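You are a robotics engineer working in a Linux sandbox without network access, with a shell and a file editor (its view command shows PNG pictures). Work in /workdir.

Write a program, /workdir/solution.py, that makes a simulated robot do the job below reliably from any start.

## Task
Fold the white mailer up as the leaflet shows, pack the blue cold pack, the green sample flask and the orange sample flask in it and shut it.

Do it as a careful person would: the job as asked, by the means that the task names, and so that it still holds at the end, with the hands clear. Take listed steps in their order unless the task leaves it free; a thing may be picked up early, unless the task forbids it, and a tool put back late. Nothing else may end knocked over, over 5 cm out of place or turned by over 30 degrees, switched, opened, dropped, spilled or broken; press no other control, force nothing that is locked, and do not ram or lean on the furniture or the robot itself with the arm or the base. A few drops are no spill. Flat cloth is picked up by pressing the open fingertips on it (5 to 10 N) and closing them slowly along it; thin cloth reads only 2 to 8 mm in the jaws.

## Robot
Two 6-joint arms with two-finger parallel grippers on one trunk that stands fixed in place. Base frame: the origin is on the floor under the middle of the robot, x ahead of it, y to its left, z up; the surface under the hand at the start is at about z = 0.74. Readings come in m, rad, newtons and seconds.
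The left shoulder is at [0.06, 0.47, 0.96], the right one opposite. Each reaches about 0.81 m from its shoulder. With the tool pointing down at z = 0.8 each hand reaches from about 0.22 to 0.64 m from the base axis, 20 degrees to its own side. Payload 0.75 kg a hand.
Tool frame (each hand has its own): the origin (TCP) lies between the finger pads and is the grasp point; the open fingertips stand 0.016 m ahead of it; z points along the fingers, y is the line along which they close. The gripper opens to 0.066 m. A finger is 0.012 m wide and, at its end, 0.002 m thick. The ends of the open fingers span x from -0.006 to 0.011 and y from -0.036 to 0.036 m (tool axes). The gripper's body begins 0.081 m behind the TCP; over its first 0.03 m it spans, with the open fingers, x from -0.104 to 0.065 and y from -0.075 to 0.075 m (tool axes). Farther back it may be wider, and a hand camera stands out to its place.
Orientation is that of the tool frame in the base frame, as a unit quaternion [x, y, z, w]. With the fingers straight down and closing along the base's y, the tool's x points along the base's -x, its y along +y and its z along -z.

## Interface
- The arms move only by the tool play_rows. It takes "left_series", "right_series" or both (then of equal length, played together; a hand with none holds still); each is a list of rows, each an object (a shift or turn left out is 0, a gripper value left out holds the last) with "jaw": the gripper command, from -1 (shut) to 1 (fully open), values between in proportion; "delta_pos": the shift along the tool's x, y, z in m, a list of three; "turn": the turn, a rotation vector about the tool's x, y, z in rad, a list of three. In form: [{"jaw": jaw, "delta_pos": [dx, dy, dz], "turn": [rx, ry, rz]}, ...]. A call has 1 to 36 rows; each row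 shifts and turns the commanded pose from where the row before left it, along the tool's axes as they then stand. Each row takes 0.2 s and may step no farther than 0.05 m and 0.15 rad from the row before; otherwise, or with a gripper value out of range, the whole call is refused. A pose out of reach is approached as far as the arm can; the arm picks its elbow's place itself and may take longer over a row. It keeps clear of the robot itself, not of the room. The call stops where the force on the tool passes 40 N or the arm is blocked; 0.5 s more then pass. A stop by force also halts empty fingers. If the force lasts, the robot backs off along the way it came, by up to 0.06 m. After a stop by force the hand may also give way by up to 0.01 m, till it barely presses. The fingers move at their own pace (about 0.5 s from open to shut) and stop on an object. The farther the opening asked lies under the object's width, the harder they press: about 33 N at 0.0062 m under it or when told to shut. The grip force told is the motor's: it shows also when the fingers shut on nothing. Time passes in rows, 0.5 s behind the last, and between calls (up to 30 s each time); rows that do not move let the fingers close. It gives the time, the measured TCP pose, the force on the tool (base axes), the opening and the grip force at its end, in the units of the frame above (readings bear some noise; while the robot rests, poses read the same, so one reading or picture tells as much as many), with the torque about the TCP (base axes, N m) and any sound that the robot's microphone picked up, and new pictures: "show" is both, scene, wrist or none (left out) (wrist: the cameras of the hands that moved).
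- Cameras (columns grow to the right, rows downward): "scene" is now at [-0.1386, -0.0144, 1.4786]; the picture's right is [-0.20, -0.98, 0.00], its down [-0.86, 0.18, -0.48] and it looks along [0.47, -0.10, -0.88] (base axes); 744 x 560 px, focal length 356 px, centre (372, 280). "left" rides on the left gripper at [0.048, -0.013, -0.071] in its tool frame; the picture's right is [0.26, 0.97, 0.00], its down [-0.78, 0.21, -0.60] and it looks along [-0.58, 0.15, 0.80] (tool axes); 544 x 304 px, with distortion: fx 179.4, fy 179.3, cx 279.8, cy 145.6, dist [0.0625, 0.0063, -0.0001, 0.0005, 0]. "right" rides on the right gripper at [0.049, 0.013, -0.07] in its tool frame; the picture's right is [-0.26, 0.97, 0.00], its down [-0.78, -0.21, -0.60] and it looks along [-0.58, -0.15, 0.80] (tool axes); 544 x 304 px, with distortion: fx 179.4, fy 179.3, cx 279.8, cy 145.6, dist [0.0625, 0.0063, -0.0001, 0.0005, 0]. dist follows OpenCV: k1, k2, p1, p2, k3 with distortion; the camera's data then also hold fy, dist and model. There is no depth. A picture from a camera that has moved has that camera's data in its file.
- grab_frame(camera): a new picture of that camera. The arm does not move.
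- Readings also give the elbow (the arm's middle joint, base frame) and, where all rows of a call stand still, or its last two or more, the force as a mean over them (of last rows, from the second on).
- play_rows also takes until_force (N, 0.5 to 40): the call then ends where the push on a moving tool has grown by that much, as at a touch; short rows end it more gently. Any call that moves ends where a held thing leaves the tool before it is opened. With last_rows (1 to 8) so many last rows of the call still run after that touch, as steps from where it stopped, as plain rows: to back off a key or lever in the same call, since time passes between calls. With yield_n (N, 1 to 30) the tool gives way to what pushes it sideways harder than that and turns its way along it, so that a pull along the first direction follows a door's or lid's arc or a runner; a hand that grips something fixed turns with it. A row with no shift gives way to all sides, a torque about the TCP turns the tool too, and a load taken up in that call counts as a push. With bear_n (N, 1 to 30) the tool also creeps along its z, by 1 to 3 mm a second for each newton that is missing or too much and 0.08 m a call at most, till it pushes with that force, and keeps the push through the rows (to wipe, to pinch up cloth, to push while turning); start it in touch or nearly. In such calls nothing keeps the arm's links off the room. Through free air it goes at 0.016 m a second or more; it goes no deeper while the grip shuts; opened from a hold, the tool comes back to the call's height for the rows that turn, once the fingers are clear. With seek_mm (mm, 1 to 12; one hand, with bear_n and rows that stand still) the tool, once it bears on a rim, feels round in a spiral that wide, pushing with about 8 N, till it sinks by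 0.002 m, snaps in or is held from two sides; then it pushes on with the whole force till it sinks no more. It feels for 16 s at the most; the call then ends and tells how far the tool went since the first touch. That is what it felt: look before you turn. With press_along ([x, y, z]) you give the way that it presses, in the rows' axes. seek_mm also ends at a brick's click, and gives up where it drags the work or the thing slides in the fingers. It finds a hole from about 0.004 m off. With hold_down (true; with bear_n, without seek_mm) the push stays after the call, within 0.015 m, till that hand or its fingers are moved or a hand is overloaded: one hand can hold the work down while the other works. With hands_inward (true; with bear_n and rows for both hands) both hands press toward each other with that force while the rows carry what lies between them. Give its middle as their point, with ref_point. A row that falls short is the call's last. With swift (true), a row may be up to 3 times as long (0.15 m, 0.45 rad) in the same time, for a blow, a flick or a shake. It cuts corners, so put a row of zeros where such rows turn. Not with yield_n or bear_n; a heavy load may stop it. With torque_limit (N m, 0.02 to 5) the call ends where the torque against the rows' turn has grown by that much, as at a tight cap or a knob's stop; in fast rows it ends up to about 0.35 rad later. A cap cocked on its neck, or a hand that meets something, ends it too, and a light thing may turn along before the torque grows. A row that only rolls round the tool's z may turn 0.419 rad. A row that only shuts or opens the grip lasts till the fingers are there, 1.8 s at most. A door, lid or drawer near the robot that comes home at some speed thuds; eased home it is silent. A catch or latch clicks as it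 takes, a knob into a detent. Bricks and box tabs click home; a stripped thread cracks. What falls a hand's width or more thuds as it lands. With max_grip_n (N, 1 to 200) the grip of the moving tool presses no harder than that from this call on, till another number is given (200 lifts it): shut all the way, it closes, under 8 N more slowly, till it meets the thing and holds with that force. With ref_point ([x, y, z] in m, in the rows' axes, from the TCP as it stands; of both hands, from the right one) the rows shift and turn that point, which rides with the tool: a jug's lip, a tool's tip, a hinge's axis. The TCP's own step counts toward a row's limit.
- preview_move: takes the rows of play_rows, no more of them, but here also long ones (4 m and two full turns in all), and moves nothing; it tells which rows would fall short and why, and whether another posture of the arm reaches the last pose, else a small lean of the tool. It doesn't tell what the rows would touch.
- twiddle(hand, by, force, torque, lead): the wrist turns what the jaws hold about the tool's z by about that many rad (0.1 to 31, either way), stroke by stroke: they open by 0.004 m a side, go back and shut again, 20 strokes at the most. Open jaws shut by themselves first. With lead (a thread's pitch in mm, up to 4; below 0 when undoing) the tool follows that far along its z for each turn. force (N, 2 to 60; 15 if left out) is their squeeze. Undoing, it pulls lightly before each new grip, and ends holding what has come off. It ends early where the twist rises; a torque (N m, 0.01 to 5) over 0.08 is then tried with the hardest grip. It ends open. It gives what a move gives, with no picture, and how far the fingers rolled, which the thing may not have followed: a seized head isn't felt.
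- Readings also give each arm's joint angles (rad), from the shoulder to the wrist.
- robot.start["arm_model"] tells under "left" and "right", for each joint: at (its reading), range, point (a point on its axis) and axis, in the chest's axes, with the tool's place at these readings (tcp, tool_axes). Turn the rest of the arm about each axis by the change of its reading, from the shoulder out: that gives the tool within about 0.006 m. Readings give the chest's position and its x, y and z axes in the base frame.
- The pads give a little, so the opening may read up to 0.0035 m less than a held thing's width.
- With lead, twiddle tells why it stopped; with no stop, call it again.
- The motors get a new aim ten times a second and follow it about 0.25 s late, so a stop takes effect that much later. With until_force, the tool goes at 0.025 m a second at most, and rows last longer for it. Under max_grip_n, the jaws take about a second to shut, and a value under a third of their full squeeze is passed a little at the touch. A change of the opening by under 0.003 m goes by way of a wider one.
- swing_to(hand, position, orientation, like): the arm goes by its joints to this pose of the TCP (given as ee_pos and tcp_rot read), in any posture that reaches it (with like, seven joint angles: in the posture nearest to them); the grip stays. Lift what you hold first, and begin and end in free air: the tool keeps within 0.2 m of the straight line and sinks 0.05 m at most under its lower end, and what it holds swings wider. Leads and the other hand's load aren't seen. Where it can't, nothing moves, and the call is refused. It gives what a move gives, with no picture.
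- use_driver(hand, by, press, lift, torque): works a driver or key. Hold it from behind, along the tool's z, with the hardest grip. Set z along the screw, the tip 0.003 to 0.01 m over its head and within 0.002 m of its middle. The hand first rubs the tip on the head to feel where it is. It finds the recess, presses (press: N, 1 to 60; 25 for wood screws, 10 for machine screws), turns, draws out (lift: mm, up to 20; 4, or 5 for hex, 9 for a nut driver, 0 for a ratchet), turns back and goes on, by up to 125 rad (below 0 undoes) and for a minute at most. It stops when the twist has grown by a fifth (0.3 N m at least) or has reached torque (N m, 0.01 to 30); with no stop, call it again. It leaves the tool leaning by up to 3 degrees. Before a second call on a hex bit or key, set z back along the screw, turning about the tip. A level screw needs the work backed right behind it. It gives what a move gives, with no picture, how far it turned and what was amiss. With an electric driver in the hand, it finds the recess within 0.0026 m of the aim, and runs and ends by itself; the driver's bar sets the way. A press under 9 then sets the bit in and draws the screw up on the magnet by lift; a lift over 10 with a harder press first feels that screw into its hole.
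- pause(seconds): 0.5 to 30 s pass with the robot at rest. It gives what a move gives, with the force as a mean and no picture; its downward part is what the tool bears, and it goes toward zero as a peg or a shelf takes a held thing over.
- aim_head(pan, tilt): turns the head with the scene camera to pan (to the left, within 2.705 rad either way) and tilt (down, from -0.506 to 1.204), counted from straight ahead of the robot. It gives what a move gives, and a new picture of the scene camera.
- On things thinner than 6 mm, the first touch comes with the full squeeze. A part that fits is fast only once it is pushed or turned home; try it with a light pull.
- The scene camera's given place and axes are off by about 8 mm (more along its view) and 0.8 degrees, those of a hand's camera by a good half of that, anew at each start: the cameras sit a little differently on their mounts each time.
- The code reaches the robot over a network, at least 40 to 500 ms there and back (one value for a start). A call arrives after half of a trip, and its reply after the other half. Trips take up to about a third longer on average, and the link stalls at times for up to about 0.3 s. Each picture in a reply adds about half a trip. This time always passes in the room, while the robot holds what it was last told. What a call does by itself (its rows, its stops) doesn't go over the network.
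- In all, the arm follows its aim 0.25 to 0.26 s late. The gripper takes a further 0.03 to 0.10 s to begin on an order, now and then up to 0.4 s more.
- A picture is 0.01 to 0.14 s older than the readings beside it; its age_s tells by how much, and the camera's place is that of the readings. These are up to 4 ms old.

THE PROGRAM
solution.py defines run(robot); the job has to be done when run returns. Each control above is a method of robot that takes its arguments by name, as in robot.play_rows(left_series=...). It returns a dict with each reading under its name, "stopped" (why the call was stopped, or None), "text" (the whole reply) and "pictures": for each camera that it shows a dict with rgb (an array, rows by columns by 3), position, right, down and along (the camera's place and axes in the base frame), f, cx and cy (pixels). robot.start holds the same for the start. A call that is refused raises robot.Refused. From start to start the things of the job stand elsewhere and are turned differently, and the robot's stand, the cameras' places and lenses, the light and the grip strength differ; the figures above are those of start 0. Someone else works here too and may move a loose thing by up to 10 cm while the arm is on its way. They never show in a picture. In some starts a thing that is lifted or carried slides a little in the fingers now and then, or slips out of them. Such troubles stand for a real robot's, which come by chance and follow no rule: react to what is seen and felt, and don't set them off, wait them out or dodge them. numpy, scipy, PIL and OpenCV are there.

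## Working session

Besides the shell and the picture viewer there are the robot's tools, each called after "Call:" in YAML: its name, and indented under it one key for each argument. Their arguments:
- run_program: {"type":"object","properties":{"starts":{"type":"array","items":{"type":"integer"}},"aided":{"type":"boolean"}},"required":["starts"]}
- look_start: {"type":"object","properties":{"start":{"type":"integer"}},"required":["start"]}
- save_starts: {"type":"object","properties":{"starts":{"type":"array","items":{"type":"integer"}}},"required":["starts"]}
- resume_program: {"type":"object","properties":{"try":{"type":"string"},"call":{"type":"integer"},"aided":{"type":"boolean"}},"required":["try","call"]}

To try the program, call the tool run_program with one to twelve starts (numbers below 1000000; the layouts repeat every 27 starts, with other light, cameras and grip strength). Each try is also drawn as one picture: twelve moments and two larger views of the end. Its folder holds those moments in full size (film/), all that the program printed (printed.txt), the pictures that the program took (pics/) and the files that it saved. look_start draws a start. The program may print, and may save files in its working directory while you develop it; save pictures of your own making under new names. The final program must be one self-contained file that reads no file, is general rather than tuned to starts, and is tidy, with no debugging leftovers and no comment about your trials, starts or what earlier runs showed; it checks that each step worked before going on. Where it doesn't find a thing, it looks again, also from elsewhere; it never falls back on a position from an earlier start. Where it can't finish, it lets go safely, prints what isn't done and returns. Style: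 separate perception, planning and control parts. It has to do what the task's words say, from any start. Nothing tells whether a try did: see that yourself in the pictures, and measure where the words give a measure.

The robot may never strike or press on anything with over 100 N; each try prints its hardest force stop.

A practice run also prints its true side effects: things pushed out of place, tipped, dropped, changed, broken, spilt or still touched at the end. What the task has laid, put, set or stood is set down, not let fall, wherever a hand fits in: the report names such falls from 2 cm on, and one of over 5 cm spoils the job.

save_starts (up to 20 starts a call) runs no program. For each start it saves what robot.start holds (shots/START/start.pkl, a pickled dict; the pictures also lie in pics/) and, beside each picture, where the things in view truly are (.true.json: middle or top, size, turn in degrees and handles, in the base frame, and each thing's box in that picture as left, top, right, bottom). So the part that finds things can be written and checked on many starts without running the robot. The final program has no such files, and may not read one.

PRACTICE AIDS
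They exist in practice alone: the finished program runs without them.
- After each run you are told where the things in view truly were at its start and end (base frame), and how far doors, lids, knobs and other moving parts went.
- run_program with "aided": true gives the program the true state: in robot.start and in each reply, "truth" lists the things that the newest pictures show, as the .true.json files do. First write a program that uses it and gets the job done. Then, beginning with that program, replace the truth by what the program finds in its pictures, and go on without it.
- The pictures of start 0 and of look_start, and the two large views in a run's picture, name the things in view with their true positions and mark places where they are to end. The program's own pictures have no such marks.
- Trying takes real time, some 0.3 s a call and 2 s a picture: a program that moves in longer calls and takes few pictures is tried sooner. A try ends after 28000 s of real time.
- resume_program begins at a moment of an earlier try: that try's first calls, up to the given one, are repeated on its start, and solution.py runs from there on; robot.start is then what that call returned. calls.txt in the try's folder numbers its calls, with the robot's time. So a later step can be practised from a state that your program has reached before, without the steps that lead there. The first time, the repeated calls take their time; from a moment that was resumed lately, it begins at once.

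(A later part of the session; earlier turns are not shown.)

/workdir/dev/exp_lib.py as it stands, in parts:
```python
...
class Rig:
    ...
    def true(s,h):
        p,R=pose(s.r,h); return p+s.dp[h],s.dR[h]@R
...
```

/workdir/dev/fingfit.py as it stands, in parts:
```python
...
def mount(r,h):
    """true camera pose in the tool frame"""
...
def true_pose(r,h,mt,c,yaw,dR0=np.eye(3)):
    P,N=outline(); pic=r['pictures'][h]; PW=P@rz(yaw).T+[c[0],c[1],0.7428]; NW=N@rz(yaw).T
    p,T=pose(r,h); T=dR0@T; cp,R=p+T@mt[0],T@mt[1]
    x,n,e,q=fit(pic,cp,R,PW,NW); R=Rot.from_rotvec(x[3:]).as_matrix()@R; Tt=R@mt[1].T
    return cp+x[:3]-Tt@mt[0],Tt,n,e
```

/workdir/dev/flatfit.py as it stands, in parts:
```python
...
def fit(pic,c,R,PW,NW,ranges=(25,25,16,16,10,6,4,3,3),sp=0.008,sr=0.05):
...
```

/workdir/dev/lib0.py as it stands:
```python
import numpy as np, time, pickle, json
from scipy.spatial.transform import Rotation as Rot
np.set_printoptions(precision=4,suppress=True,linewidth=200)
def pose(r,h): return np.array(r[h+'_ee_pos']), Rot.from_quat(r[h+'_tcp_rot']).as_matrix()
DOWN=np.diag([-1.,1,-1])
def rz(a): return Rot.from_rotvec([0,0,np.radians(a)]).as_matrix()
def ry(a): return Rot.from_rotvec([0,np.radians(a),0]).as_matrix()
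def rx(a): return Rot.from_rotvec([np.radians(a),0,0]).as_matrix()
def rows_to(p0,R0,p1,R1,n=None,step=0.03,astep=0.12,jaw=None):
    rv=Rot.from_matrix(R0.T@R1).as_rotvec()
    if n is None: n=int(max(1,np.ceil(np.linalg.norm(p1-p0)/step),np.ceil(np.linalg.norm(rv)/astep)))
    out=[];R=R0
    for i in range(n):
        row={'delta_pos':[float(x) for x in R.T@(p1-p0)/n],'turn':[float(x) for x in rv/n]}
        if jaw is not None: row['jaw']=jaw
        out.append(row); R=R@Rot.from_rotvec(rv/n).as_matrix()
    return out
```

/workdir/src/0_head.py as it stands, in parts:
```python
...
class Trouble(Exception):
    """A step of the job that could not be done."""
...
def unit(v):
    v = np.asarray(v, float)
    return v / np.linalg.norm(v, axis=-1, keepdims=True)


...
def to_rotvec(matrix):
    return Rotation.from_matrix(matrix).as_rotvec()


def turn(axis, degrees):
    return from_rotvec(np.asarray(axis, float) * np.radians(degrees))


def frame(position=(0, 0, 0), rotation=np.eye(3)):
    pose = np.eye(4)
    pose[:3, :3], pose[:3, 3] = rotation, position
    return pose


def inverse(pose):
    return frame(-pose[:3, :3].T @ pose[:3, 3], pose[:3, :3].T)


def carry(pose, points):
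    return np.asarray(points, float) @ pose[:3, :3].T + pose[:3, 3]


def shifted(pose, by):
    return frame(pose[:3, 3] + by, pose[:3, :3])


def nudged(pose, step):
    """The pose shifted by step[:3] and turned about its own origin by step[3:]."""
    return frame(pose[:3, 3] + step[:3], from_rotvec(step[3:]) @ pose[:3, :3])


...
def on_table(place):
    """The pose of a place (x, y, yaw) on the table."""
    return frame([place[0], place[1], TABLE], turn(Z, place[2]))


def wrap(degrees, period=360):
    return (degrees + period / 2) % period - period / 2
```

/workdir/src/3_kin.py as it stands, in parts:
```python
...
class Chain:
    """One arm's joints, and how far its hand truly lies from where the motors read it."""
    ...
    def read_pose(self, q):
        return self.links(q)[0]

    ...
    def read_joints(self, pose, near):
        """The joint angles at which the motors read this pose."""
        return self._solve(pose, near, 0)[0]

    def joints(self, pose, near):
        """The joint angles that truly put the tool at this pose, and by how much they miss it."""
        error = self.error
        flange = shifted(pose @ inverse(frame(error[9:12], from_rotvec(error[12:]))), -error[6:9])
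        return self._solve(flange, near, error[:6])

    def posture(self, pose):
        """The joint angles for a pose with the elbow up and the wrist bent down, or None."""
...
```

```bash
cd /workdir/src && cat > 1_model.py <<'E'


# ----------------------------------------------------------------------------------------
# The mailer's model
# ----------------------------------------------------------------------------------------

CARD = 3 * MM

# The left half of the flat blank's outline as (u, v) in mm; None marks a slit between panels.
HALF_OUTLINE = [
    (316.5, 0), (316.5, 58), (314, 68), (308, 74), (299, 76.5), (249, 77.5), (249, 82), (241, 82),
    (220, 146.5), (185, 146.5), (172, 141), (160, 132), (150, 121), (143, 110), (138, 97), (136, 82), None,
    (131, 90), (131, 121), (117, 144.5), (66, 144.5), None,
    (60, 150), (60, 168), (56.5, 170), (56, 175), (53, 248.5),
    (-53, 248.5), (-56, 175), (-56.5, 170), (-60, 168), (-60, 150), None,
    (-66, 144.5), (-117, 144.5), (-131, 121), (-131, 90), (-134, 90), (-134, 15)]


def flat_polygon():
    half = np.array([corner for corner in HALF_OUTLINE if corner]) * MM
    return np.vstack([half, half[::-1] * [1, -1]])


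def flat_edges(spacing=4):
    """Points along the flat blank's upper rim, with the rim's outward normals."""
    points, normals = [], []
    for start, end in zip(HALF_OUTLINE, HALF_OUTLINE[1:]):
        if start is None or end is None or np.hypot(*np.subtract(end, start)) < 6:
            continue
        along = np.subtract(end, start)
        count = int(max(1, np.hypot(*along) // spacing))
        for share in (np.arange(count) + 0.5) / count:
            u, v = start + share * along
            for side in (1, -1):
                points.append([u * MM, side * v * MM, CARD - 0.2 * MM])
                normals.append(unit([along[1], -side * along[0], 0]))
    return np.array(points), np.array(normals)
E
cat > 2_percept.py <<'E'


# ----------------------------------------------------------------------------------------
# Perception
# ----------------------------------------------------------------------------------------

def told_pose(picture):
    axes = np.stack([picture["right"], picture["down"], picture["along"]], 1)
    return frame(picture["position"], Rotation.from_matrix(axes).as_matrix())


class View:
    """A picture together with the pose of the camera that took it."""

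    def __init__(self, picture, pose):
        self.picture, self.pose = picture, pose
        self.rgb = picture["rgb"].astype(np.float32)
        self.pale = cv2.GaussianBlur(self.rgb.min(2), (0, 0), 0.7)

    def project(self, points, pose=None):
        picture = self.picture
        seen = carry(inverse(self.pose if pose is None else pose), points)
        depth = np.maximum(seen[..., 2], 1e-3)
        x, y = seen[..., 0] / depth, seen[..., 1] / depth
        k1, k2, p1, p2 = picture.get("dist", np.zeros(5))[:4]
        r2 = np.minimum(x * x + y * y, 9)
        gain = 1 + k1 * r2 + k2 * r2 * r2
        column = x * gain + 2 * p1 * x * y + p2 * (r2 + 2 * x * x)
        row = y * gain + p1 * (r2 + 2 * y * y) + 2 * p2 * x * y
        return np.stack([picture["cx"] + picture["f"] * column - 0.5,
                         picture["cy"] + picture.get("fy", picture["f"]) * row - 0.5], -1)

    def from_above(self, xs, ys, height):
        """The picture laid on a level plane, with rows along xs and columns along ys."""
        grid = np.stack(np.meshgrid(xs, ys, [height], indexing="ij"), -1)[:, :, 0]
        pixels = self.project(grid).astype(np.float32)
        return cv2.remap(self.rgb, pixels[..., 0], pixels[..., 1], cv2.INTER_LINEAR)


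def sample(image, pixels):
    return ndimage.map_coordinates(image, [pixels[..., 1], pixels[..., 0]], order=1, cval=np.nan)


def best_offsets(strength, offsets, reach):
    """Per row of edge strengths, the offset of the best edge near the middle and its strength."""
    best = np.clip(np.argmax(strength * np.exp(-0.5 * (offsets / reach) ** 2), 1), 1, len(offsets) - 2)
    before, at, after = (strength[np.arange(len(best)), best + i] for i in (-1, 0, 1))
    bend = before - 2 * at + after
    fine = np.clip(0.5 * (before - after) / np.where(bend < 0, bend, -np.inf), -1, 1)
    return offsets[best] + fine * (offsets[1] - offsets[0]), at


def fit_edges(project, state, spread, measure, reaches):
    """Fit a state so that the points project(state) fall on edges, in searches that narrow.

    measure(state, reach) gives the edges' pixels, their normals and which of them were found.
    Returns the state, what the edges tell about it (an inverse covariance) and how many fit.
    """
    prior, start = np.diag(1 / np.square(spread)), state
    for reach in reaches:
        edges, normals, found = measure(state, reach)
        scale = max(0.5, reach / 5)
        for _ in range(3):
            pixels = project(state)
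            miss = ((edges - pixels) * normals).sum(1)
            slopes = np.stack([((project(state + step) - pixels) * normals).sum(1) / step.sum()
                               for step in np.diag(spread) * 1e-3], 1)
            weight = found / (scale ** 2 + miss ** 2) / 4
            knowledge = slopes.T @ (weight[:, None] * slopes)
            state = state + np.linalg.solve(knowledge + prior, slopes.T @ (weight * miss) - prior @ (state - start))
    return state, knowledge, int((found & (abs(miss) < 1)).sum())


def image_normals(view, points, tangents, outward, pose=None):
    """The pixels of points on edges, and the edges' normals in the picture on the outward side."""
    pixels = view.project(points, pose)
    along = unit(view.project(points + MM * tangents, pose) - pixels + 1e-9)
    normals = np.stack([along[:, 1], -along[:, 0]], 1)
    side = ((view.project(points + MM * outward, pose) - pixels) * normals).sum(1)
    return pixels, normals * np.where(side < 0, -1, 1)[:, None]


# The corners of a finger in the tool's frame, with y counted from its pad.
FINGER_OUTLINE = [((0.0174, 0.0205, -0.025), (0.0088, 0.0024, 0.017), 14, X),
                  ((0.0088, 0.0001, 0.017), (-0.0009, 0.0001, 0.0169), 6, Z),
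                  ((-0.0009, 0.0001, 0.0169), (-0.0194, 0.0052, -0.035), 14, -X)]
OPENING = 0.066


def find_mount(picture, told):
    """A hand camera's true pose in the tool's frame, from where it sees the open fingers."""
    points, tangents, signs = [], [], []
    for side in (1, -1):
        for start, end, count, _ in FINGER_OUTLINE:
            start, end = (np.add(corner, OPENING / 2 * Y) * [1, side, 1] for corner in (start, end))
            shares = np.linspace(0.08, 0.94, count) if count > 6 else np.linspace(0.2, 0.8, count)
            points += [start + share * (end - start) for share in shares]
            tangents += [unit(end - start)] * count
            signs += [side] * count
    points, tangents, signs = np.array(points), np.array(tangents), np.array(signs)
    view = View(picture, told)

    def outline(step):
        pixels = view.project(points, nudged(told, step))
        along = unit(view.project(points + MM * tangents, nudged(told, step)) - pixels)
        return pixels, np.stack([-along[:, 1], along[:, 0]], 1) * signs[:, None]

    def measure(step, reach):
        pixels, normals = outline(step)
        offsets = np.arange(-reach - 1, reach + 1.1, 0.5)
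        line = sample(sharp, pixels[:, None] + offsets[:, None] * normals[:, None])
        offset, strength = best_offsets(np.nan_to_num(line[:, 4:] - line[:, :-4]), offsets[2:-2], np.inf)
        return pixels + offset[:, None] * normals, normals, strength > 15

    sharp = cv2.GaussianBlur(view.rgb[..., 1], (0, 0), 0.7)
    soft = np.log(cv2.GaussianBlur(view.rgb[..., 1], (0, 0), 1.5) + 15)
    steps = np.arange(-0.016, 0.0161, 0.0016)
    shifts = np.stack(np.meshgrid(steps, steps, steps), -1).reshape(-1, 3)
    pixels, normals = view.project(points - shifts[:, None]), outline(np.zeros(6))[1]
    contrast = np.nan_to_num(sample(soft, pixels + 3 * normals) - sample(soft, pixels - 3 * normals))
    score = np.minimum(contrast, 0.5).mean(1) - np.square(shifts / 0.087).sum(1)
    step = np.r_[shifts[np.argmax(score)], 0, 0, 0]
    step = fit_edges(lambda step: view.project(points, nudged(told, step)), step,
                     [0.01] * 3 + [0.01] * 3, measure, (6, 4, 3, 2))[0]
    return nudged(told, step)


def spot_blank(view):
    """The flat blank's rough place (x, y, yaw) and how well it matches, from a view of the table."""
    cell = 4 * MM
    xs, ys = np.arange(-0.2, 0.9, cell), np.arange(-0.8, 0.6, cell)
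    top = view.from_above(xs, ys, TABLE + CARD)
    pale, bright = top.min(2), top.max(2)
    work = np.ix_((xs > 0.22) & (xs < 0.64), abs(ys + 0.15) < 0.4)
    white = np.percentile(pale[work], 90)
    card = (pale > 0.68 * white) & (pale > 0.75 * bright)
    evidence = np.where(card, 1, np.where(bright > 0.4 * white, -1, 0)).astype(np.float32)
    half, best = 88, (-np.inf, None)
    for yaw in range(-60, 61, 3):
        corners = flat_polygon() @ turn(Z, yaw)[:2, :2].T / cell + half
        inside = cv2.fillPoly(np.zeros((2 * half + 1,) * 2, np.float32), [np.int32(corners[:, ::-1].round())], 1)
        pattern = 2 * inside - cv2.dilate(inside, np.ones((13, 13)))
        score = cv2.matchTemplate(evidence, pattern, cv2.TM_CCORR) / abs(pattern).sum()
        row, column = np.unravel_index(score.argmax(), score.shape)
        if score[row, column] > best[0]:
            best = score[row, column], np.array([xs[row + half], ys[column + half], yaw])
    return best[1], best[0]


def sight_on_blank(view, place, reaches):
    """The camera's pose as the flat blank's outline shows it: pose, inverse covariance, edge count."""
    points, outward = flat_edges()
    points, outward = carry(on_table(place), points), outward @ turn(Z, place[2]).T
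    white, bright = np.percentile(view.pale, 97), view.rgb.max(2)

    def measure(step, reach):
        pixels, normals = image_normals(view, points, np.cross(outward, Z), outward, nudged(view.pose, step))
        offsets = np.arange(-reach - 3, reach + 3.1, 0.5)
        lines = pixels[:, None] + offsets[:, None] * normals[:, None]
        pale = sample(view.pale, lines)
        card_on_table = (pale[:, :-12] > 0.55 * white) & (sample(bright, lines)[:, 12:] > 0.36 * white)
        drop = np.nan_to_num((pale[:, 4:-8] - pale[:, 8:-4]) * card_on_table)
        offset, strength = best_offsets(drop, offsets[6:-6], reach)
        return pixels + offset[:, None] * normals, normals, strength > 0.1 * white

    step, knowledge, count = fit_edges(lambda step: view.project(points, nudged(view.pose, step)), np.zeros(6),
                                       [0.008] * 3 + [0.05] * 3, measure, reaches)
    return nudged(view.pose, step), knowledge, count


class Survey:
    """Finds both arms' errors, the scene camera's pose and the blank's place from sights on the blank."""

    def __init__(self, chains, mounts, scene_pose, place):
        self.chains, self.mounts, self.told_scene, self.first_place = chains, mounts, scene_pose, place
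        self.place, self.scene_pose, self.sights = place, scene_pose, []
        arm = Chain.ERROR_SPREAD
        self.spread = np.r_[0.05, 0.05, 10, [0.008] * 3, [0.014] * 3, arm, arm]
        self.state = np.zeros(len(self.spread))

    def add(self, camera, q, pose, knowledge):
        """Take in a camera's pose that was sighted with the blank at its present estimate."""
        play = np.zeros(6) if camera == "scene" else np.square([0.9 * MM] * 3 + [0.004] * 3)
        covariance = np.linalg.inv(knowledge + np.eye(6)) + np.diag(play)
        weights = np.linalg.cholesky(np.linalg.inv(covariance)).T
        self.sights.append((camera, q, inverse(on_table(self.place)) @ pose, weights))
        self.state = optimize.least_squares(self.misses, self.state, loss="soft_l1", f_scale=2).x
        self.place, self.scene_pose, errors = self._unpack(self.state)
        for hand in HANDS:
            self.chains[hand].error = errors[hand]

    def _unpack(self, state):
        values = state * self.spread
        errors = dict(zip(HANDS, np.split(values[9:], 2)))
        return self.first_place + values[:3], nudged(self.told_scene, values[3:9]), errors

    def misses(self, state):
        place, scene_pose, errors = self._unpack(state)
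        misses = [state]
        for camera, q, relative, weights in self.sights:
            pose = scene_pose
            if camera != "scene":
                pose = self.chains[camera].true_pose(q, errors[camera]) @ self.mounts[camera]
            misses.append(weights @ gap(on_table(place) @ relative, pose))
        return np.concatenate(misses)
E
cd /workdir; cat > tmp/p1.py <<'E'
import pickle,time,json
for f in ('0_head','1_model','2_percept','3_kin'): exec(open(f'src/{f}.py').read())
exec(open('dev/lib0.py').read()); exec(open('dev/flatfit.py').read()); exec(open('dev/fingfit.py').read())
np.set_printoptions(precision=1,suppress=True,linewidth=200)
for s in range(27):
    st=pickle.load(open(f'shots/{s}/start.pkl','rb')); t=time.time()
    tr=[x for x in json.load(open(f'shots/{s}/pics/000_scene.true.json'))['things'] if x['name']=='white mailer'][0]
    v=View(st['pictures']['scene'],told_pose(st['pictures']['scene'])); pl,sc=spot_blank(v)
    P,k,n=sight_on_blank(v,pl,(6,4,3,2,2))
    o=f"{s} {(pl[:2]-tr['centre'][:2])*1000} {pl[2]-tr['yaw']-90:.0f} sc {sc:.2f} n {n} {gap(v.pose,P)*[1e3,1e3,1e3,57,57,57]}"
    for h in HANDS:
        T=frame(*pose(st,h)); m=find_mount(st['pictures'][h],inverse(T)@told_pose(st['pictures'][h])); m0=frame(*mount(st,h))
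        o+=f' {gap(m0,m)*[1e3,1e3,1e3,57,57,57]}'
    print(o,round(time.time()-t,1))
E
python3 tmp/p1.py
```

```text
0 [ -8. -11.] 1 sc 0.71 n 301 [-4.7 -8.5 -7.5  0.7 -0.6 -0.3] [ 0. -0.  0. -0. -0. -0.] [-0. -0. -0. -0.  0. -0.] 1.4
1 [ 12. -13.] -1 sc 0.72 n 275 [12.4  0.4  4.6  0.5  0.5 -0.8] [ 0.   0.1 -0.   0.  -0.   0. ] [ 0. -0.  0. -0. -0.  0.] 1.3
2 [7. 6.] 0 sc 0.77 n 316 [ 5.1 -1.  -1.9 -0.2  0.2  0.3] [ 0.   0.1  0.   0.  -0.   0. ] [ 0.  0.  0.  0. -0.  0.] 1.3
3 [ 33. -14.] -1 sc 0.67 n 283 [31.6 -8.6 -7.4  0.6  1.  -0.4] [ 0.  0. -0.  0. -0.  0.] [ 0. -0. -0. -0. -0. -0.] 1.3
4 [-5.  6.] -2 sc 0.72 n 304 [ 3.  15.9  0.1 -0.  -0.2 -1.6] [-0.  0. -0.  0.  0.  0.] [ 0. -0.  0. -0. -0. -0.] 1.4
5 [ 7. -6.] 0 sc 0.66 n 277 [ 3.9  0.4  4.1  0.4  0.1 -0.6] [-0. -0. -0. -0.  0.  0.] [-0.1 -0.  -0.1 -0.   0.1 -0. ] 1.5
6 [  1. -12.] 1 sc 0.71 n 281 [ -2.2 -11.7   1.    0.2  -0.    0.9] [ 0.  0. -0.  0. -0.  0.] [ 0.  -0.1 -0.  -0.  -0.  -0. ] 1.3
7 [ 4. -5.] 1 sc 0.71 n 295 [ 9.7 -9.7 -7.5 -0.5  0.5  1.2] [-0.1 -0.  -0.  -0.   0.1 -0. ] [-0.   0.1 -0.1  0.   0.   0. ] 1.4
8 [ 4. -3.] 0 sc 0.84 n 341 [12.5  4.2 -4.8 -0.6  0.4  0. ] [-0. -0. -0. -0.  0. -0.] [-0.  -0.1 -0.  -0.   0.  -0. ] 1.2
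9 [15. -5.] 0 sc 0.78 n 225 [ 19.1  -9.2 -16.2   0.2   0.3   0.1] [-0.  0. -0.  0.  0.  0.] [-0. -0. -0. -0.  0. -0.] 1.3
10 [ 5. -1.] 0 sc 0.68 n 300 [-8.9  2.2  5.7  0.  -0.1 -0. ] [ 0.1 -0.1  0.1 -0.  -0.1 -0. ] [-0. -0. -0. -0.  0. -0.] 1.6
11 [-4. 27.] -1 sc 0.64 n 168 [-12.    9.2  10.3   0.3  -0.4  -1. ] [ 0.   0.1 -0.   0.  -0.   0. ] [-0. -0. -0. -0.  0. -0.] 1.3
12 [-3. 17.] -1 sc 0.69 n 291 [-7.  13.3  9.9 -0.  -0.2 -0.8] [ 0. -0.  0. -0. -0. -0.] [-0. -0. -0.  0.  0. -0.] 1.4
13 [ 1. -1.] -1 sc 0.79 n 337 [ 1.1  5.   9.2  0.   0.2 -0.3] [-0.  -0.1  0.  -0.   0.  -0. ] [ 0.  -0.1 -0.  -0.  -0.  -0. ] 1.4
14 [-9.  5.] 0 sc 0.78 n 244 [ 0.2 -1.   2.8  0.   0.2 -0. ] [ 0.  0. -0.  0. -0.  0.] [ 0. -0.  0. -0. -0. -0.] 1.8
15 [25.  8.] 0 sc 0.69 n 232 [19.3  3.9 -6.2 -0.5  0.9  0.1] [-0. -0. -0. -0.  0. -0.] [ 0.  -0.1 -0.  -0.   0.  -0. ] 1.4
16 [ 6. 10.] -1 sc 0.69 n 266 [12.3 11.2 -7.9 -0.7  0.4 -0.5] [ 0.  0.  0.  0. -0.  0.] [-0.   0.1  0.   0.   0.   0. ] 1.4
17 [ 9. -3.] 1 sc 0.67 n 186 [-2.2 -9.  -5.2  0.2 -0.1  0.5] [ 0. -0.  0. -0. -0. -0.] [ 0. -0. -0. -0. -0. -0.] 1.3
18 [17. -3.] 2 sc 0.77 n 143 [  9.2 -10.3 -11.6  -0.    0.1   0.7] [-0. -0.  0. -0. -0. -0.] [-0.  -0.1 -0.  -0.   0.  -0. ] 1.2
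19 [ 22. -23.] 1 sc 0.69 n 292 [ 15.  -10.9  -3.    0.    0.6   0.7] [-0.  0. -0.  0.  0.  0.] [ 0.  -0.1 -0.  -0.  -0.  -0. ] 1.3
20 [-8. -3.] 0 sc 0.72 n 308 [ 2.6 -0.9 -7.7  0.4 -0.3 -0.7] [ 0.  0.  0.  0. -0. -0.] [-0.  0. -0. -0.  0.  0.] 1.3
21 [-14. -11.] 1 sc 0.72 n 313 [ -5.8 -10.9  -2.1  -0.2  -0.2   1.4] [-0. -0.  0. -0.  0. -0.] [ 0.  -0.1 -0.  -0.  -0.  -0. ] 1.3
22 [-8. -1.] 2 sc 0.71 n 299 [ -3.  -10.5  -4.6  -0.1  -0.2   1.2] [-0. -0.  0. -0.  0. -0.] [ 0. -0.  0. -0. -0. -0.] 1.5
23 [ 9. 17.] -1 sc 0.77 n 320 [ 3.  10.8 -0.6 -0.2 -0.  -0.8] [ 0.1  0.   0.   0.  -0.1 -0. ] [ 0.  -0.1 -0.  -0.  -0.  -0. ] 1.2
24 [-23.   7.] -2 sc 0.70 n 297 [-5.9  7.2  1.7 -0.2 -0.2 -0.4] [ 0.   0.1 -0.   0.  -0.   0. ] [ 0.  -0.1 -0.  -0.   0.  -0. ] 1.3
25 [-17.  17.] 1 sc 0.69 n 309 [-22.2   7.6   6.7  -0.6  -0.5   0.8] [-0.  0. -0.  0.  0.  0.] [ 0.  -0.1  0.  -0.   0.  -0. ] 1.3
26 [0. 1.] -2 sc 0.82 n 354 [  8.1   9.  -10.2  -0.2  -0.2  -0.9] [-0. -0.  0. -0. -0. -0.] [ 0. -0.  0. -0. -0. -0.] 1.3
```

```bash
cd /workdir/src && cat > 4_ctrl.py <<'E'


# ----------------------------------------------------------------------------------------
# Control
# ----------------------------------------------------------------------------------------

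ROW_TIME = 0.2
ROW_SHIFT, ROW_TURN, ROWS_PER_CALL = 0.045, 0.14, 36
DOWN = np.diag([-1.0, 1.0, -1.0])
TIP = np.array([0.004, 0, 0.017])


def hand_pose(position, heading=0, lean=0, toward=0, point=TIP):
    """The tool's pose with its point at a position.

    The hand's camera looks along the bearing heading and the jaws close across it; the
    fingers lean from straight down toward the bearing toward.
    """
    rotation = turn(turn(Z, toward) @ -Y, lean) @ turn(Z, heading) @ DOWN
    return frame(position - rotation @ point, rotation)


def jaw_for(width):
    return float(np.clip(2 * width / OPENING - 1, -1, 1))


class Arm:
    """One arm: where it is, where it has been told to go, and the rows queued for it."""

    def __init__(self, hand, start):
        self.hand, self.chain = hand, Chain(start, hand)
        self.take(start)
        self.rows = []
        self.resync()

    def take(self, reply):
        rotation = Rotation.from_quat(reply[self.hand + "_tcp_rot"]).as_matrix()
        self.read = frame(reply[self.hand + "_ee_pos"], rotation)
        self.q = self.chain.read_joints(self.read, np.array(reply[self.hand + "_joint angles"])[Chain.JOINTS])
        self.force = np.array(reply[self.hand + "_ft_force"])
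        self.width = reply[self.hand + "_grip_width"]

    def resync(self):
        self.aim_q, self.goal_q = self.q, self.q

    @property
    def pose(self):
        return self.chain.true_pose(self.q)

    @property
    def tip(self):
        return carry(self.pose, TIP)

    @property
    def goal(self):
        return self.chain.true_pose(self.goal_q)

    def aim(self, q, jaw=None):
        """Queue the rows that take the motors' aim to these joint angles."""
        start = self.aim_q
        step = gap(self.chain.read_pose(start), self.chain.read_pose(q))
        count = int(max(np.linalg.norm(step[:3]) / (ROW_SHIFT + 0.003), np.linalg.norm(step[3:]) / (ROW_TURN + 0.005))) + 1
        for share in np.arange(1, count + 1) / count:
            before, self.aim_q = self.aim_q, start + share * (q - start)
            step = inverse(self.chain.read_pose(before)) @ self.chain.read_pose(self.aim_q)
            row = {"delta_pos": step[:3, 3].tolist(), "turn": to_rotvec(step[:3, :3]).tolist()}
            self.rows.append(row if jaw is None else {**row, "jaw": jaw})
        return self

    def line(self, pose, speed=0.15, jaw=None):
        """Queue a straight move of the tool."""
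        start = self.goal
        step = gap(start, pose)
        count = int(max(np.linalg.norm(step[:3]) / (speed * ROW_TIME), np.linalg.norm(step[3:]) / ROW_TURN) - 1e-3) + 1
        for share in np.arange(1, count + 1) / count:
            self.goal_q, miss = self.chain.joints(nudged(start, share * step), self.goal_q)
            if miss > 0.003:
                raise Trouble(f"the {self.hand} hand cannot reach {pose[:3, 3].round(3)}")
            self.aim(self.goal_q, jaw)
        return self

    def swing(self, pose, jaw=None):
        """Queue a move by the joints, through free air."""
        end = self.chain.posture(pose)
        if end is None:
            raise Trouble(f"the {self.hand} hand cannot reach {pose[:3, 3].round(3)}")
        path = np.linspace(self.goal_q, end, 25)
        poses = [self.chain.read_pose(q) for q in path]
        steps = np.array([gap(a, b) for a, b in zip(poses, poses[1:])])
        rows = np.maximum(np.linalg.norm(steps[:, :3], axis=1) / ROW_SHIFT, np.linalg.norm(steps[:, 3:], axis=1) / ROW_TURN)
        rows = np.r_[0, np.cumsum(rows + 1e-6)]
        for at in np.linspace(0, rows[-1], int(rows[-1]) + 2)[1:]:
            self.aim(np.array([np.interp(at, rows, joint) for joint in path.T]), jaw)
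        self.goal_q = end
        return self

    def wait(self, rows=1, jaw=None):
        self.rows += [{} if jaw is None else {"jaw": jaw}] * rows
        return self


class Rig:
    """Both arms and the cameras."""

    def __init__(self, robot):
        self.robot, self.reply = robot, robot.start
        self.arms = {hand: Arm(hand, robot.start) for hand in HANDS}
        pictures = robot.start["pictures"]
        self.mounts = {hand: find_mount(pictures[hand], inverse(arm.read) @ told_pose(pictures[hand]))
                       for hand, arm in self.arms.items()}
        self.scene_pose = told_pose(pictures["scene"])

    def take(self, reply):
        self.reply = reply
        for arm in self.arms.values():
            arm.take(reply)

    def play(self, **options):
        """Play the queued rows of both arms. Returns why they were stopped, or None."""
        moving = [arm for arm in self.arms.values() if arm.rows]
        count = max(len(arm.rows) for arm in moving)
        series = {arm.hand + "_series": arm.rows + [{}] * (count - len(arm.rows)) for arm in moving}
        for arm in moving:
            arm.rows = []
        for first in range(0, count, ROWS_PER_CALL):
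            part = {name: rows[first:first + ROWS_PER_CALL] for name, rows in series.items()}
            self.take(self.robot.play_rows(**part, **options))
            if self.reply["stopped"]:
                for arm in moving:
                    arm.resync()
                break
        return self.reply["stopped"]

    def view(self, camera):
        self.take(self.robot.grab_frame(camera=camera))
        pose = self.scene_pose if camera == "scene" else self.arms[camera].pose @ self.mounts[camera]
        return View(self.reply["pictures"][camera], pose)
E
cd /workdir; cat > tmp/v1.py <<'E'
import pickle,time,json
for f in ('0_head','1_model','2_percept','3_kin','4_ctrl'): exec(open(f'src/{f}.py').read())
np.set_printoptions(precision=2,suppress=True,linewidth=200)
st=pickle.load(open('shots/6/start.pkl','rb')); rng=np.random.default_rng(0)
E0,N0=flat_edges()
def jac(K,q,M):
    P=K.true_pose(q)@M
    return np.stack([gap(P,K.true_pose(q,np.eye(15)[i]*K.ERROR_SPREAD*1e-3)@M)*1e3 for i in range(15)],1)
def seen(h,P,place):
    pts=carry(on_table(place),E0); v=View(st['pictures'][h],P); px=v.project(pts); d=carry(inverse(P),pts)[:,2]
    c=P[:3,3]; xp=pts[:,0]+(c[0]-pts[:,0])*.09/(c[2]-.74)
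    ok=(d>.03)&(px[:,0]>5)&(px[:,0]<539)&(px[:,1]>5)&(px[:,1]<299)&(xp>.17)&((pts[:,0]>.19))&(d<.4)
    return ok.sum()
for h in HANDS:
    K=Chain(st,h); M=inverse(Arm(h,st).read)@told_pose(st['pictures'][h]); s=1 if h=='left' else -1
    work=[]
    while len(work)<150:
        p=np.array([rng.uniform(.25,.55),rng.uniform(-.2,.12) if s>0 else rng.uniform(-.48,0),rng.uniform(.743,.85)])
        q=K.posture(hand_pose(p,rng.choice([0,180,90,-90])+rng.normal()*10,rng.uniform(0,40),-s*rng.uniform(20,100)))
        if q is not None: work.append(jac(K,q,frame(TIP))[:3])
    W=np.vstack(work); C=[]
    while len(C)<500:
        p=np.array([rng.choice(np.arange(.31,.53,.02)),rng.choice(np.arange(-.16,.06,.02)) if s>0 else rng.choice(np.arange(-.42,-.04,.02)),rng.choice([.82,.84,.86])])
        a=(rng.choice(np.arange(-180,180,20)),rng.choice([0,10,20,30,40]),rng.choice(np.arange(-180,180,20)))
        T=hand_pose(p,*a); q=K.posture(T)
        if q is None or q[1]>1.08 or q[4]<.35 or abs(q[5])>2.7: continue
        body=carry(T,[[x,y,z] for x,y,z in [(0,.075,-.072),(0,-.075,-.072),(-.12,0,-.09),(.063,0,-.07),(0,.036,.017),(0,-.036,.017)]])
        if body[:,0].min()<.22 or body[:,1].min()<-.5 or body[:,0].max()>.64 or (body[body[:,1]>.1,2]<.87).any(): continue
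        n=min(seen(h,T@M,pl) for pl in ([.25,-.17,20],[.26,-.24,-20],[.32,-.2,0],[.26,-.2,-20],[.27,-.23,15]))
        if n<170: continue
        C.append((p,a,q,jac(K,q,M)/np.array([.001]*3+[.0045]*3)[:,None],n))
    def cost(sel):
        H=np.eye(15)+sum(C[i][3].T@C[i][3] for i in sel); return np.sqrt(np.mean(np.einsum('ij,jk,ik->i',W,np.linalg.inv(H),W)))*1e3
    def travel(sel):
        Q=np.array([K.zero]+[C[i][2] for i in sorted(sel,key=lambda i:-s*C[i][2][5])]); return abs(np.diff(Q,axis=0)).max(1).sum()
    for n in (3,4,5,6):
        sel=list(rng.choice(len(C),n))
        for it in range(3):
            for k in range(n): sel[k]=min(range(len(C)),key=lambda i:cost(sel[:k]+[i]+sel[k+1:])+.02*travel(sel[:k]+[i]+sel[k+1:]))
        print(h,n,round(cost(sel),2),round(travel(sel),1))
        if n==5:
            for i in sorted(sel,key=lambda i:-s*C[i][2][5]): print('   ',C[i][0],[int(x) for x in C[i][1]],C[i][2],C[i][4])
E
python3 tmp/v1.py
```

```text
left 3 0.88 4.6
left 4 0.76 5.0
left 5 0.69 5.1
    [ 0.33 -0.14  0.84] [0, 40, -20] [ 1.32  1.01  0.76 -0.66  1.04  1.57] 175
    [ 0.33 -0.02  0.82] [-20, 30, -100] [0.92 0.64 1.48 0.58 0.74 0.19] 217
    [ 0.33 -0.02  0.82] [-20, 30, -100] [0.92 0.64 1.48 0.58 0.74 0.19] 217
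    [0.41 0.04 0.86] [-180, 40, -20] [ 1.06  0.49  1.69 -0.88  0.57 -1.42] 299
    [ 0.51 -0.04  0.84] [-180, 30, -80] [ 0.76  1.04  0.63  0.35  1.06 -2.49] 225
left 6 0.64 5.4
right 3 0.95 4.5
right 4 0.82 5.8
right 5 0.74 4.9
    [ 0.41 -0.4   0.86] [20, 20, 80] [-0.01  0.15  2.08  0.44  0.9  -0.63] 175
    [ 0.31 -0.1   0.86] [60, 10, -100] [ 1.01  0.55  1.41 -0.07  1.35 -0.02] 177
    [ 0.41 -0.28  0.84] [-140, 40, 60] [0.24 0.17 2.34 1.37 0.49 1.47] 183
    [ 0.41 -0.28  0.84] [-140, 40, 60] [0.24 0.17 2.34 1.37 0.49 1.47] 183
    [ 0.43 -0.06  0.84] [-100, 10, -80] [ 0.88  0.92  0.78 -0.13  1.55  2.64] 171
right 6 0.68 7.0
```

```bash
cd /workdir/src && cat > 5_plan.py <<'E'


# ----------------------------------------------------------------------------------------
# Planning
# ----------------------------------------------------------------------------------------

REST = {"left": hand_pose([0.32, 0.20, 0.96], -30), "right": hand_pose([0.36, -0.45, 0.95], 10)}

# Poses from which the hands' cameras see the flat blank in widely different postures.
SURVEY_POSES = {
    "left": [hand_pose([0.33, -0.13, 0.86], 0, 40, -30), hand_pose([0.33, -0.02, 0.84], -20, 30, -100),
             hand_pose([0.38, 0.00, 0.87], -90), hand_pose([0.41, 0.03, 0.87], 180, 35, -20),
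             hand_pose([0.50, -0.04, 0.85], 180, 30, -80)],
    "right": [hand_pose([0.42, -0.28, 0.85], -130, 35, 60), hand_pose([0.41, -0.38, 0.86], 20, 20, 80),
              hand_pose([0.32, -0.12, 0.86], 50, 10, -100), hand_pose([0.40, -0.36, 0.84], 110, 15, -60),
              hand_pose([0.50, -0.20, 0.86], 170, 5, 30)]}
E
cat > 6_job.py <<'E'


# ----------------------------------------------------------------------------------------
# The job
# ----------------------------------------------------------------------------------------

class Job:
    def __init__(self, robot):
        self.rig = Rig(robot)
        self.left, self.right = (self.rig.arms[hand] for hand in HANDS)
        self.place = None

    def rest(self, *arms):
        for arm in arms:
            arm.swing(REST[arm.hand])
        self.rig.play()

    def survey(self):
        """Find the flat blank, and true up the arms and the scene camera against it."""
        rig = self.rig
        self.rest(self.left, self.right)
        view = rig.view("scene")
        place, match = spot_blank(view)
        survey = Survey({hand: arm.chain for hand, arm in rig.arms.items()}, rig.mounts, view.pose, place)
        survey.add("scene", None, *sight_on_blank(view, place, (6, 4, 3, 2, 2))[:2])
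        for arm in (self.left, self.right):
            for pose in SURVEY_POSES[arm.hand]:
                arm.swing(pose).wait()
                rig.play()
                pose, knowledge, count = sight_on_blank(rig.view(arm.hand), survey.place, (25, 25, 16, 16, 10, 6, 4, 3, 3))
                print(arm.hand, count, gap(arm.pose @ rig.mounts[arm.hand], pose) * [1e3, 1e3, 1e3, 57, 57, 57])
                if count > 70:
                    survey.add(arm.hand, arm.q, pose, knowledge)
            self.rest(arm)
        self.place, rig.scene_pose = survey.place, survey.scene_pose
        print(survey.place*[1e3,1e3,1], survey.misses(survey.state)[39:].reshape(-1,6), [a.chain.error*1e3 for a in rig.arms.values()])
E
cd /workdir; cat > dev/harness.py <<'E'


# ------------------------------------------------------------------ dev harness
import sys, os, pickle, time
np.set_printoptions(precision=1, suppress=True, linewidth=220)
SHORT={'front wall':'F','back wall':'B','left front ear':'LFe','right front ear':'RFe','left back ear':'LBe','right back ear':'RBe','left outer wall':'Lo','left wall top':'Lt','left inner wall':'Li','right outer wall':'Ro','right wall top':'Rt','right inner wall':'Ri','lid':'lid','left lid wing':'Lw','right lid wing':'Rw','tuck flap':'flap'}
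def tstr(r):
    T={t['name']:t for t in r.get('truth',[])}; s=''
    if 'white mailer' in T: m=T['white mailer']; s=f"base {m['centre']} yaw {wrap(m['yaw']+90):.0f} tilt {m['tilt']} |"
    for k,v in SHORT.items():
        t=T.get('white mailer '+k)
        if t and abs(t['now'])>=0.5: s+=f" {v}={t['now']:.0f}"
    return s
PIV={'left outer wall':(0,93),'right outer wall':(0,-93),'back wall':(59,0),'front wall':(-59,0)}
def tplace(r):
    T={t['name']:t for t in r.get('truth',[])}; m=T['white mailer']; A=[(0,0)]; B=[m['centre'][:2]]
    for k,v in PIV.items():
        if 'white mailer '+k in T: A.append(v); B.append(T['white mailer '+k]['pivot'][:2])
    A=np.array(A)*MM; B=np.array(B); a=A-A.mean(0); b=B-B.mean(0)
    yaw=np.degrees(np.arctan2((a[:,0]*b[:,1]-a[:,1]*b[:,0]).sum(),(a*b).sum())) if len(A)>2 else wrap(m['yaw']+90)
    return np.r_[B.mean(0)-turn(Z,yaw)[:2,:2]@A.mean(0),yaw]
class Proxy:
    def __init__(s,robot,n=0): s._r=robot; s.start=robot.start; s.Refused=robot.Refused; s.n=n; s.job=None; s.last=robot.start; s.shots=[]; s.quiet=False
    def __getattr__(s,name):
        f=getattr(s._r,name)
        def call(**k):
            r=f(**k); s.n+=1; s.last=r
            if name=='preview_move': return r
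            o=f"#{s.n} t{r['time_s']:.0f} {name[:4]}"
            if s.job and name=='play_rows':
                for h,a in s.job.rig.arms.items():
                    if h+'_series' in k:
                        a.take(r); e=gap(a.goal,a.pose)
                        o+=f" {h[0].upper()}{len(k[h+'_series'])} tip {(a.tip-[0,0,TABLE])*1e3} err {(a.tip-carry(a.goal,TIP))*1e3} {np.degrees(np.linalg.norm(e[3:])):.1f}d F {a.force.round()} w {a.width*1e3:.1f}"
            if r.get('pictures'):
                o+=' '+','.join(r['pictures'])+' '+tstr(r)
                if s.job:
                    for a in s.job.rig.arms.values(): a.take(r)
                    rig=s.job.rig
                    for c,p in r['pictures'].items():
                        rec=dict(n=s.n,cam=c,pic=p,pose=rig.scene_pose if c=='scene' else rig.arms[c].pose@rig.mounts[c],truth=r.get('truth'),arms={h:(a.pose,a.width,a.q) for h,a in rig.arms.items()},gauge=getattr(s.job,'gauge',None))
                        pickle.dump(rec,open(f'shot{s.n:03d}_{c}.pkl','wb'))
            if not s.quiet: print(o,r.get('stopped') or '',*[l for l in r['text'].split('\n') if any(w in l for w in ('sound','short','click','heard','thud'))],flush=True)
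            return r
        return call
def begin(robot,ck=None):
    sys.stdout=open('log.txt','w')
    px=Proxy(robot)
    if ck is None: job=Job(px)
    else:
        d=pickle.load(open(ck,'rb')); px.n=d['n']; job=Job.__new__(Job); job.__dict__.update(d['job'])
        rig=job.rig=Rig.__new__(Rig); rig.__dict__.update(d['rig']); rig.robot=px; rig.arms={}
        for h in HANDS:
            a=rig.arms[h]=Arm.__new__(Arm); a.__dict__.update(d['arms'][h]); a.chain=Chain.__new__(Chain); a.chain.__dict__.update(d['chains'][h])
        job.left,job.right=rig.arms['left'],rig.arms['right']; rig.take(robot.start)
    px.job=job; return job
def checkpoint(job,tag=''):
    rig=job.rig; n=rig.robot.n; plain=lambda o,*no:{k:v for k,v in o.__dict__.items() if k not in no}
    pickle.dump(dict(n=n,job=plain(job,'rig','left','right'),rig=plain(rig,'robot','arms','reply'),arms={h:plain(a,'chain') for h,a in rig.arms.items()},chains={h:plain(a.chain) for h,a in rig.arms.items()}),open(f'ck{n}.pkl','wb'))
    print('== checkpoint',n,tag,flush=True)
def peek(job,cam='scene'):
    """picture + truth; sets job.place from the truth"""
    v=job.rig.view(cam); r=job.rig.reply
    if any(t['name']=='white mailer' for t in r.get('truth',[])):
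        if getattr(job,'gauge',None) is None: job.gauge=on_table(job.place)@inverse(on_table(tplace(r)))
        T=job.gauge@on_table(tplace(r)); job.place=np.r_[T[:2,3],np.degrees(np.arctan2(T[1,0],T[0,0]))]
    return v
E
cat > dev/mk.sh <<'E'
cat src/[0-9]_*.py dev/harness.py - > solution.py
E
sh dev/mk.sh <<'E'
def run(robot):
    job=begin(robot); job.survey(); peek(job); print(job.gauge[:3,3]*1e3, job.place, tplace(job.rig.reply)); checkpoint(job,'surveyed')
    rig=job.rig; rng=np.random.default_rng(0); data=[]; rig.robot.quiet=True
    for a,c in ((job.right,[.40,-.25,.84]),(job.left,[.38,.02,.86])):
        for k in range(8):
            T=hand_pose(c+rng.uniform(-1,1,3)*[.05,.04,.02],rng.uniform(-40,40),rng.uniform(10,25),-70 if a is job.left else rng.uniform(-180,180))
            q0=a.goal_q; a.swing(shifted(T,rng.uniform(-.02,.02,3))); q1=a.goal_q; a.line(T,.05); rig.play(); data.append((a.hand,k,0,q1,a.goal_q,a.aim_q,a.q,a.force))
            for j in range(1,4):
                p=a.aim_q; a.aim(a.aim_q+a.goal_q-a.q); rig.play(); data.append((a.hand,k,j,p,a.goal_q,a.aim_q,a.q,a.force))
        job.rest(a)
    pickle.dump(data,open('lag.pkl','wb'))
E
python3 - <<'E'
import pickle
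exec(open('/workdir/solution.py').read())
st=pickle.load(open('/workdir/shots/6/start.pkl','rb'))
for h in HANDS:
    a=Arm(h,st); a.swing(REST[h]); print(len(a.rows))
    for p in SURVEY_POSES[h]+[REST[h]]: a.rows=[]; a.swing(p); print(h,len(a.rows),a.goal_q.round(2).tolist(),max(np.linalg.norm(r['turn']) for r in a.rows))
E
```

```text
5
left 8 [1.29, 0.85, 1.01, -0.64, 0.85, 1.61] 0.1366703058760193
left 6 [0.92, 0.61, 1.46, 0.55, 0.78, 0.23] 0.13474759298456299
left 10 [0.98, 0.9, 0.71, -0.0, 1.53, -0.59] 0.1323761364839257
left 12 [1.05, 0.51, 1.58, -0.64, 0.67, -1.66] 0.13923055024289566
left 5 [0.77, 0.98, 0.72, 0.35, 1.03, -2.49] 0.12672285818305049
left 20 [0.8, 0.1, 1.73, 0.0, 1.32, 0.28] 0.13372958896823176
3
right 18 [0.26, 0.15, 2.25, 1.02, 0.5, 1.67] 0.1394018475821888
right 19 [0.05, 0.15, 2.08, 0.45, 0.88, -0.58] 0.13663023989069342
right 7 [0.97, 0.51, 1.47, -0.07, 1.32, 0.12] 0.1254305646389123
right 8 [0.48, 0.21, 2.06, -0.34, 0.89, -1.22] 0.13109299353760653
right 8 [0.56, 0.57, 1.35, -0.0, 1.13, -2.41] 0.1339924928548995
right 20 [0.07, -0.13, 2.03, -0.0, 1.24, -0.11] 0.13966984940203533
```

Call:
run_program:
  starts: [13]
  aided: true

```text
start 13: the program crashed; ended at 3 s after 2 calls; force stops 0; side effects: none; picture: runs/013_start13/film.png
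truly, at the start (base frame, m): white mailer middle [0.295, -0.243, 0.741], turned -92.0 degrees; blue cold pack middle [0.355, 0.093, 0.748], turned 11.0 degrees; white mailer inside top [0.299, -0.243, 0.743], turned -92.0 degrees; green sample flask middle [0.508, -0.024, 0.749], turned -65.0 degrees; orange sample flask middle [0.545, -0.453, 0.749], turned -124.0 degrees; white mailer right back ear middle [0.386, -0.362, 0.741], turned to 0.0 degrees (shut 90.0, open 0.0); white mailer right lid wing middle [0.482, -0.359, 0.741], turned to 0.0 degrees (shut 90.0, open 0.0); white mailer left inner wall middle [0.303, -0.031, 0.741], turned to 0.0 degrees (shut 90.0, open 0.0); white mailer left wall top middle [0.301, -0.071, 0.741], turned to 0.0 degrees (shut 90.0, open 0.0); white mailer left outer wall middle [0.3, -0.112, 0.741], turned to -0.0 degrees (shut 90.0, open 0.0); white mailer right wall top middle [0.289, -0.414, 0.741], turned to 0.0 degrees (shut 90.0, open 0.0); white mailer right outer wall middle [0.291, -0.374, 0.741], turned to -0.0 degrees (shut 90.0, open 0.0); white mailer right inner wall middle [0.288, -0.455, 0.741], turned to 0.0 degrees (shut 90.0, open 0.0); white mailer back wall middle [0.392, -0.246, 0.741], turned to -0.0 degrees (shut 90.0, open 0.0); white mailer lid middle [0.487, -0.249, 0.741], turned to -0.0 degrees (shut 90.0, open 0.0); white mailer left front ear middle [0.204, -0.123, 0.741], turned to -0.0 degrees (shut 90.0, open 0.0)
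truly, at the end (base frame, m): white mailer middle [0.295, -0.243, 0.741], turned -92.0 degrees; blue cold pack middle [0.355, 0.093, 0.748], turned 11.0 degrees; white mailer inside top [0.299, -0.243, 0.743], turned -92.0 degrees; green sample flask middle [0.508, -0.024, 0.749], turned -65.0 degrees; orange sample flask middle [0.545, -0.453, 0.749], turned -124.0 degrees; yellow cream spout middle [0.291, 0.262, 0.76], turned -55.0 degrees; white mailer right inner wall middle [0.288, -0.455, 0.741], turned to 0.0 degrees (shut 90.0, open 0.0); white mailer right wall top middle [0.289, -0.414, 0.741], turned to 0.0 degrees (shut 90.0, open 0.0); white mailer right back ear middle [0.386, -0.362, 0.741], turned to 0.0 degrees (shut 90.0, open 0.0); white mailer right outer wall middle [0.291, -0.374, 0.741], turned to -0.0 degrees (shut 90.0, open 0.0); white mailer right lid wing middle [0.482, -0.359, 0.741], turned to 0.0 degrees (shut 90.0, open 0.0); milk tank middle [0.515, 0.245, 0.782], turned -90.0 degrees; white mailer right front ear middle [0.196, -0.356, 0.741], turned to -0.0 degrees (shut 90.0, open 0.0); white mailer back wall middle [0.392, -0.246, 0.741], turned to -0.0 degrees (shut 90.0, open 0.0); orange float middle [0.325, 0.415, 0.75], turned -90.0 degrees; white mailer lid middle [0.487, -0.249, 0.741], turned to -0.0 degrees (shut 90.0, open 0.0)
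truly, parts that move: white mailer right back ear turns from 90 (shut) to 0 (open) degrees: 0 at the start, 0 to 0 on the way, 0 at the end; white mailer right lid wing turns from 90 (shut) to 0 (open) degrees: 0 at the start, 0 to 0 on the way, 0 at the end; white mailer left inner wall turns from 90 (shut) to 0 (open) degrees: 0 at the start, 0 to 0 on the way, 0 at the end; white mailer left wall top turns from 90 (shut) to 0 (open) degrees: 0 at the start, 0 to 0 on the way, 0 at the end; white mailer left outer wall turns from 90 (shut) to 0 (open) degrees: -0 at the start, -0 to -0 on the way, -0 at the end; white mailer right wall top turns from 90 (shut) to 0 (open) degrees: 0 at the start, 0 to 0 on the way, 0 at the end; white mailer right outer wall turns from 90 (shut) to 0 (open) degrees: -0 at the start, -0 to -0 on the way, -0 at the end; white mailer right inner wall turns from 90 (shut) to 0 (open) degrees: 0 at the start, 0 to 0 on the way, 0 at the end
Traceback (most recent call last):
  File "solution.py", line 656, in run
    job=begin(robot); job.survey(); peek(job); print(job.gauge[:3,3]*1e3, job.place, tplace(job.rig.reply)); checkpoint(job,'surveyed')
                      ~~~~~~~~~~^^
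  File "solution.py", line 573, in survey
    view = rig.view("scene")
  File "solution.py", line 533, in view
    self.take(self.robot.grab_frame(camera=camera))
              ~~~~~~~~~~~~~~~~~~~~~^^^^^^^^^^^^^^^
  File "solution.py", line 616, in call
    o=f"#{s.n} t{r['time_s']:.0f} {name[:4]}"
                 ~^^^^^^^^^^
KeyError: 'time_s'
```

```bash
cd /workdir; python3 - <<'E'
import re
s=open('src/4_ctrl.py').read()
s=s.replace('''        self.take(self.robot.grab_frame(camera=camera))
        pose = self.scene_pose if camera == "scene" else self.arms[camera].pose @ self.mounts[camera]
        return View(self.reply["pictures"][camera], pose)''','''        pose = self.scene_pose if camera == "scene" else self.arms[camera].pose @ self.mounts[camera]
        return View(self.robot.grab_frame(camera=camera)["pictures"][camera], pose)''')
open('src/4_ctrl.py','w').write(s)
s=open('dev/harness.py').read()
s=s.replace('''t{r['time_s']:.0f}''','''t{r.get('time_s',0):.0f}''').replace('''                    for a in s.job.rig.arms.values(): a.take(r)
''','''                    for a in s.job.rig.arms.values():
                        if 'time_s' in r: a.take(r)
''').replace("r=job.rig.reply","r=job.rig.robot.last").replace("rig.take(robot.start)","'time_s' in robot.start and rig.take(robot.start)")
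open('dev/harness.py','w').write(s)
t=open('solution.py').read(); t=t[t.index('def run(robot)'):].replace('job.rig.reply','job.rig.robot.last'); open('tmp/run.py','w').write(t)
E
sh dev/mk.sh < tmp/run.py
```

```text
(no output)
```

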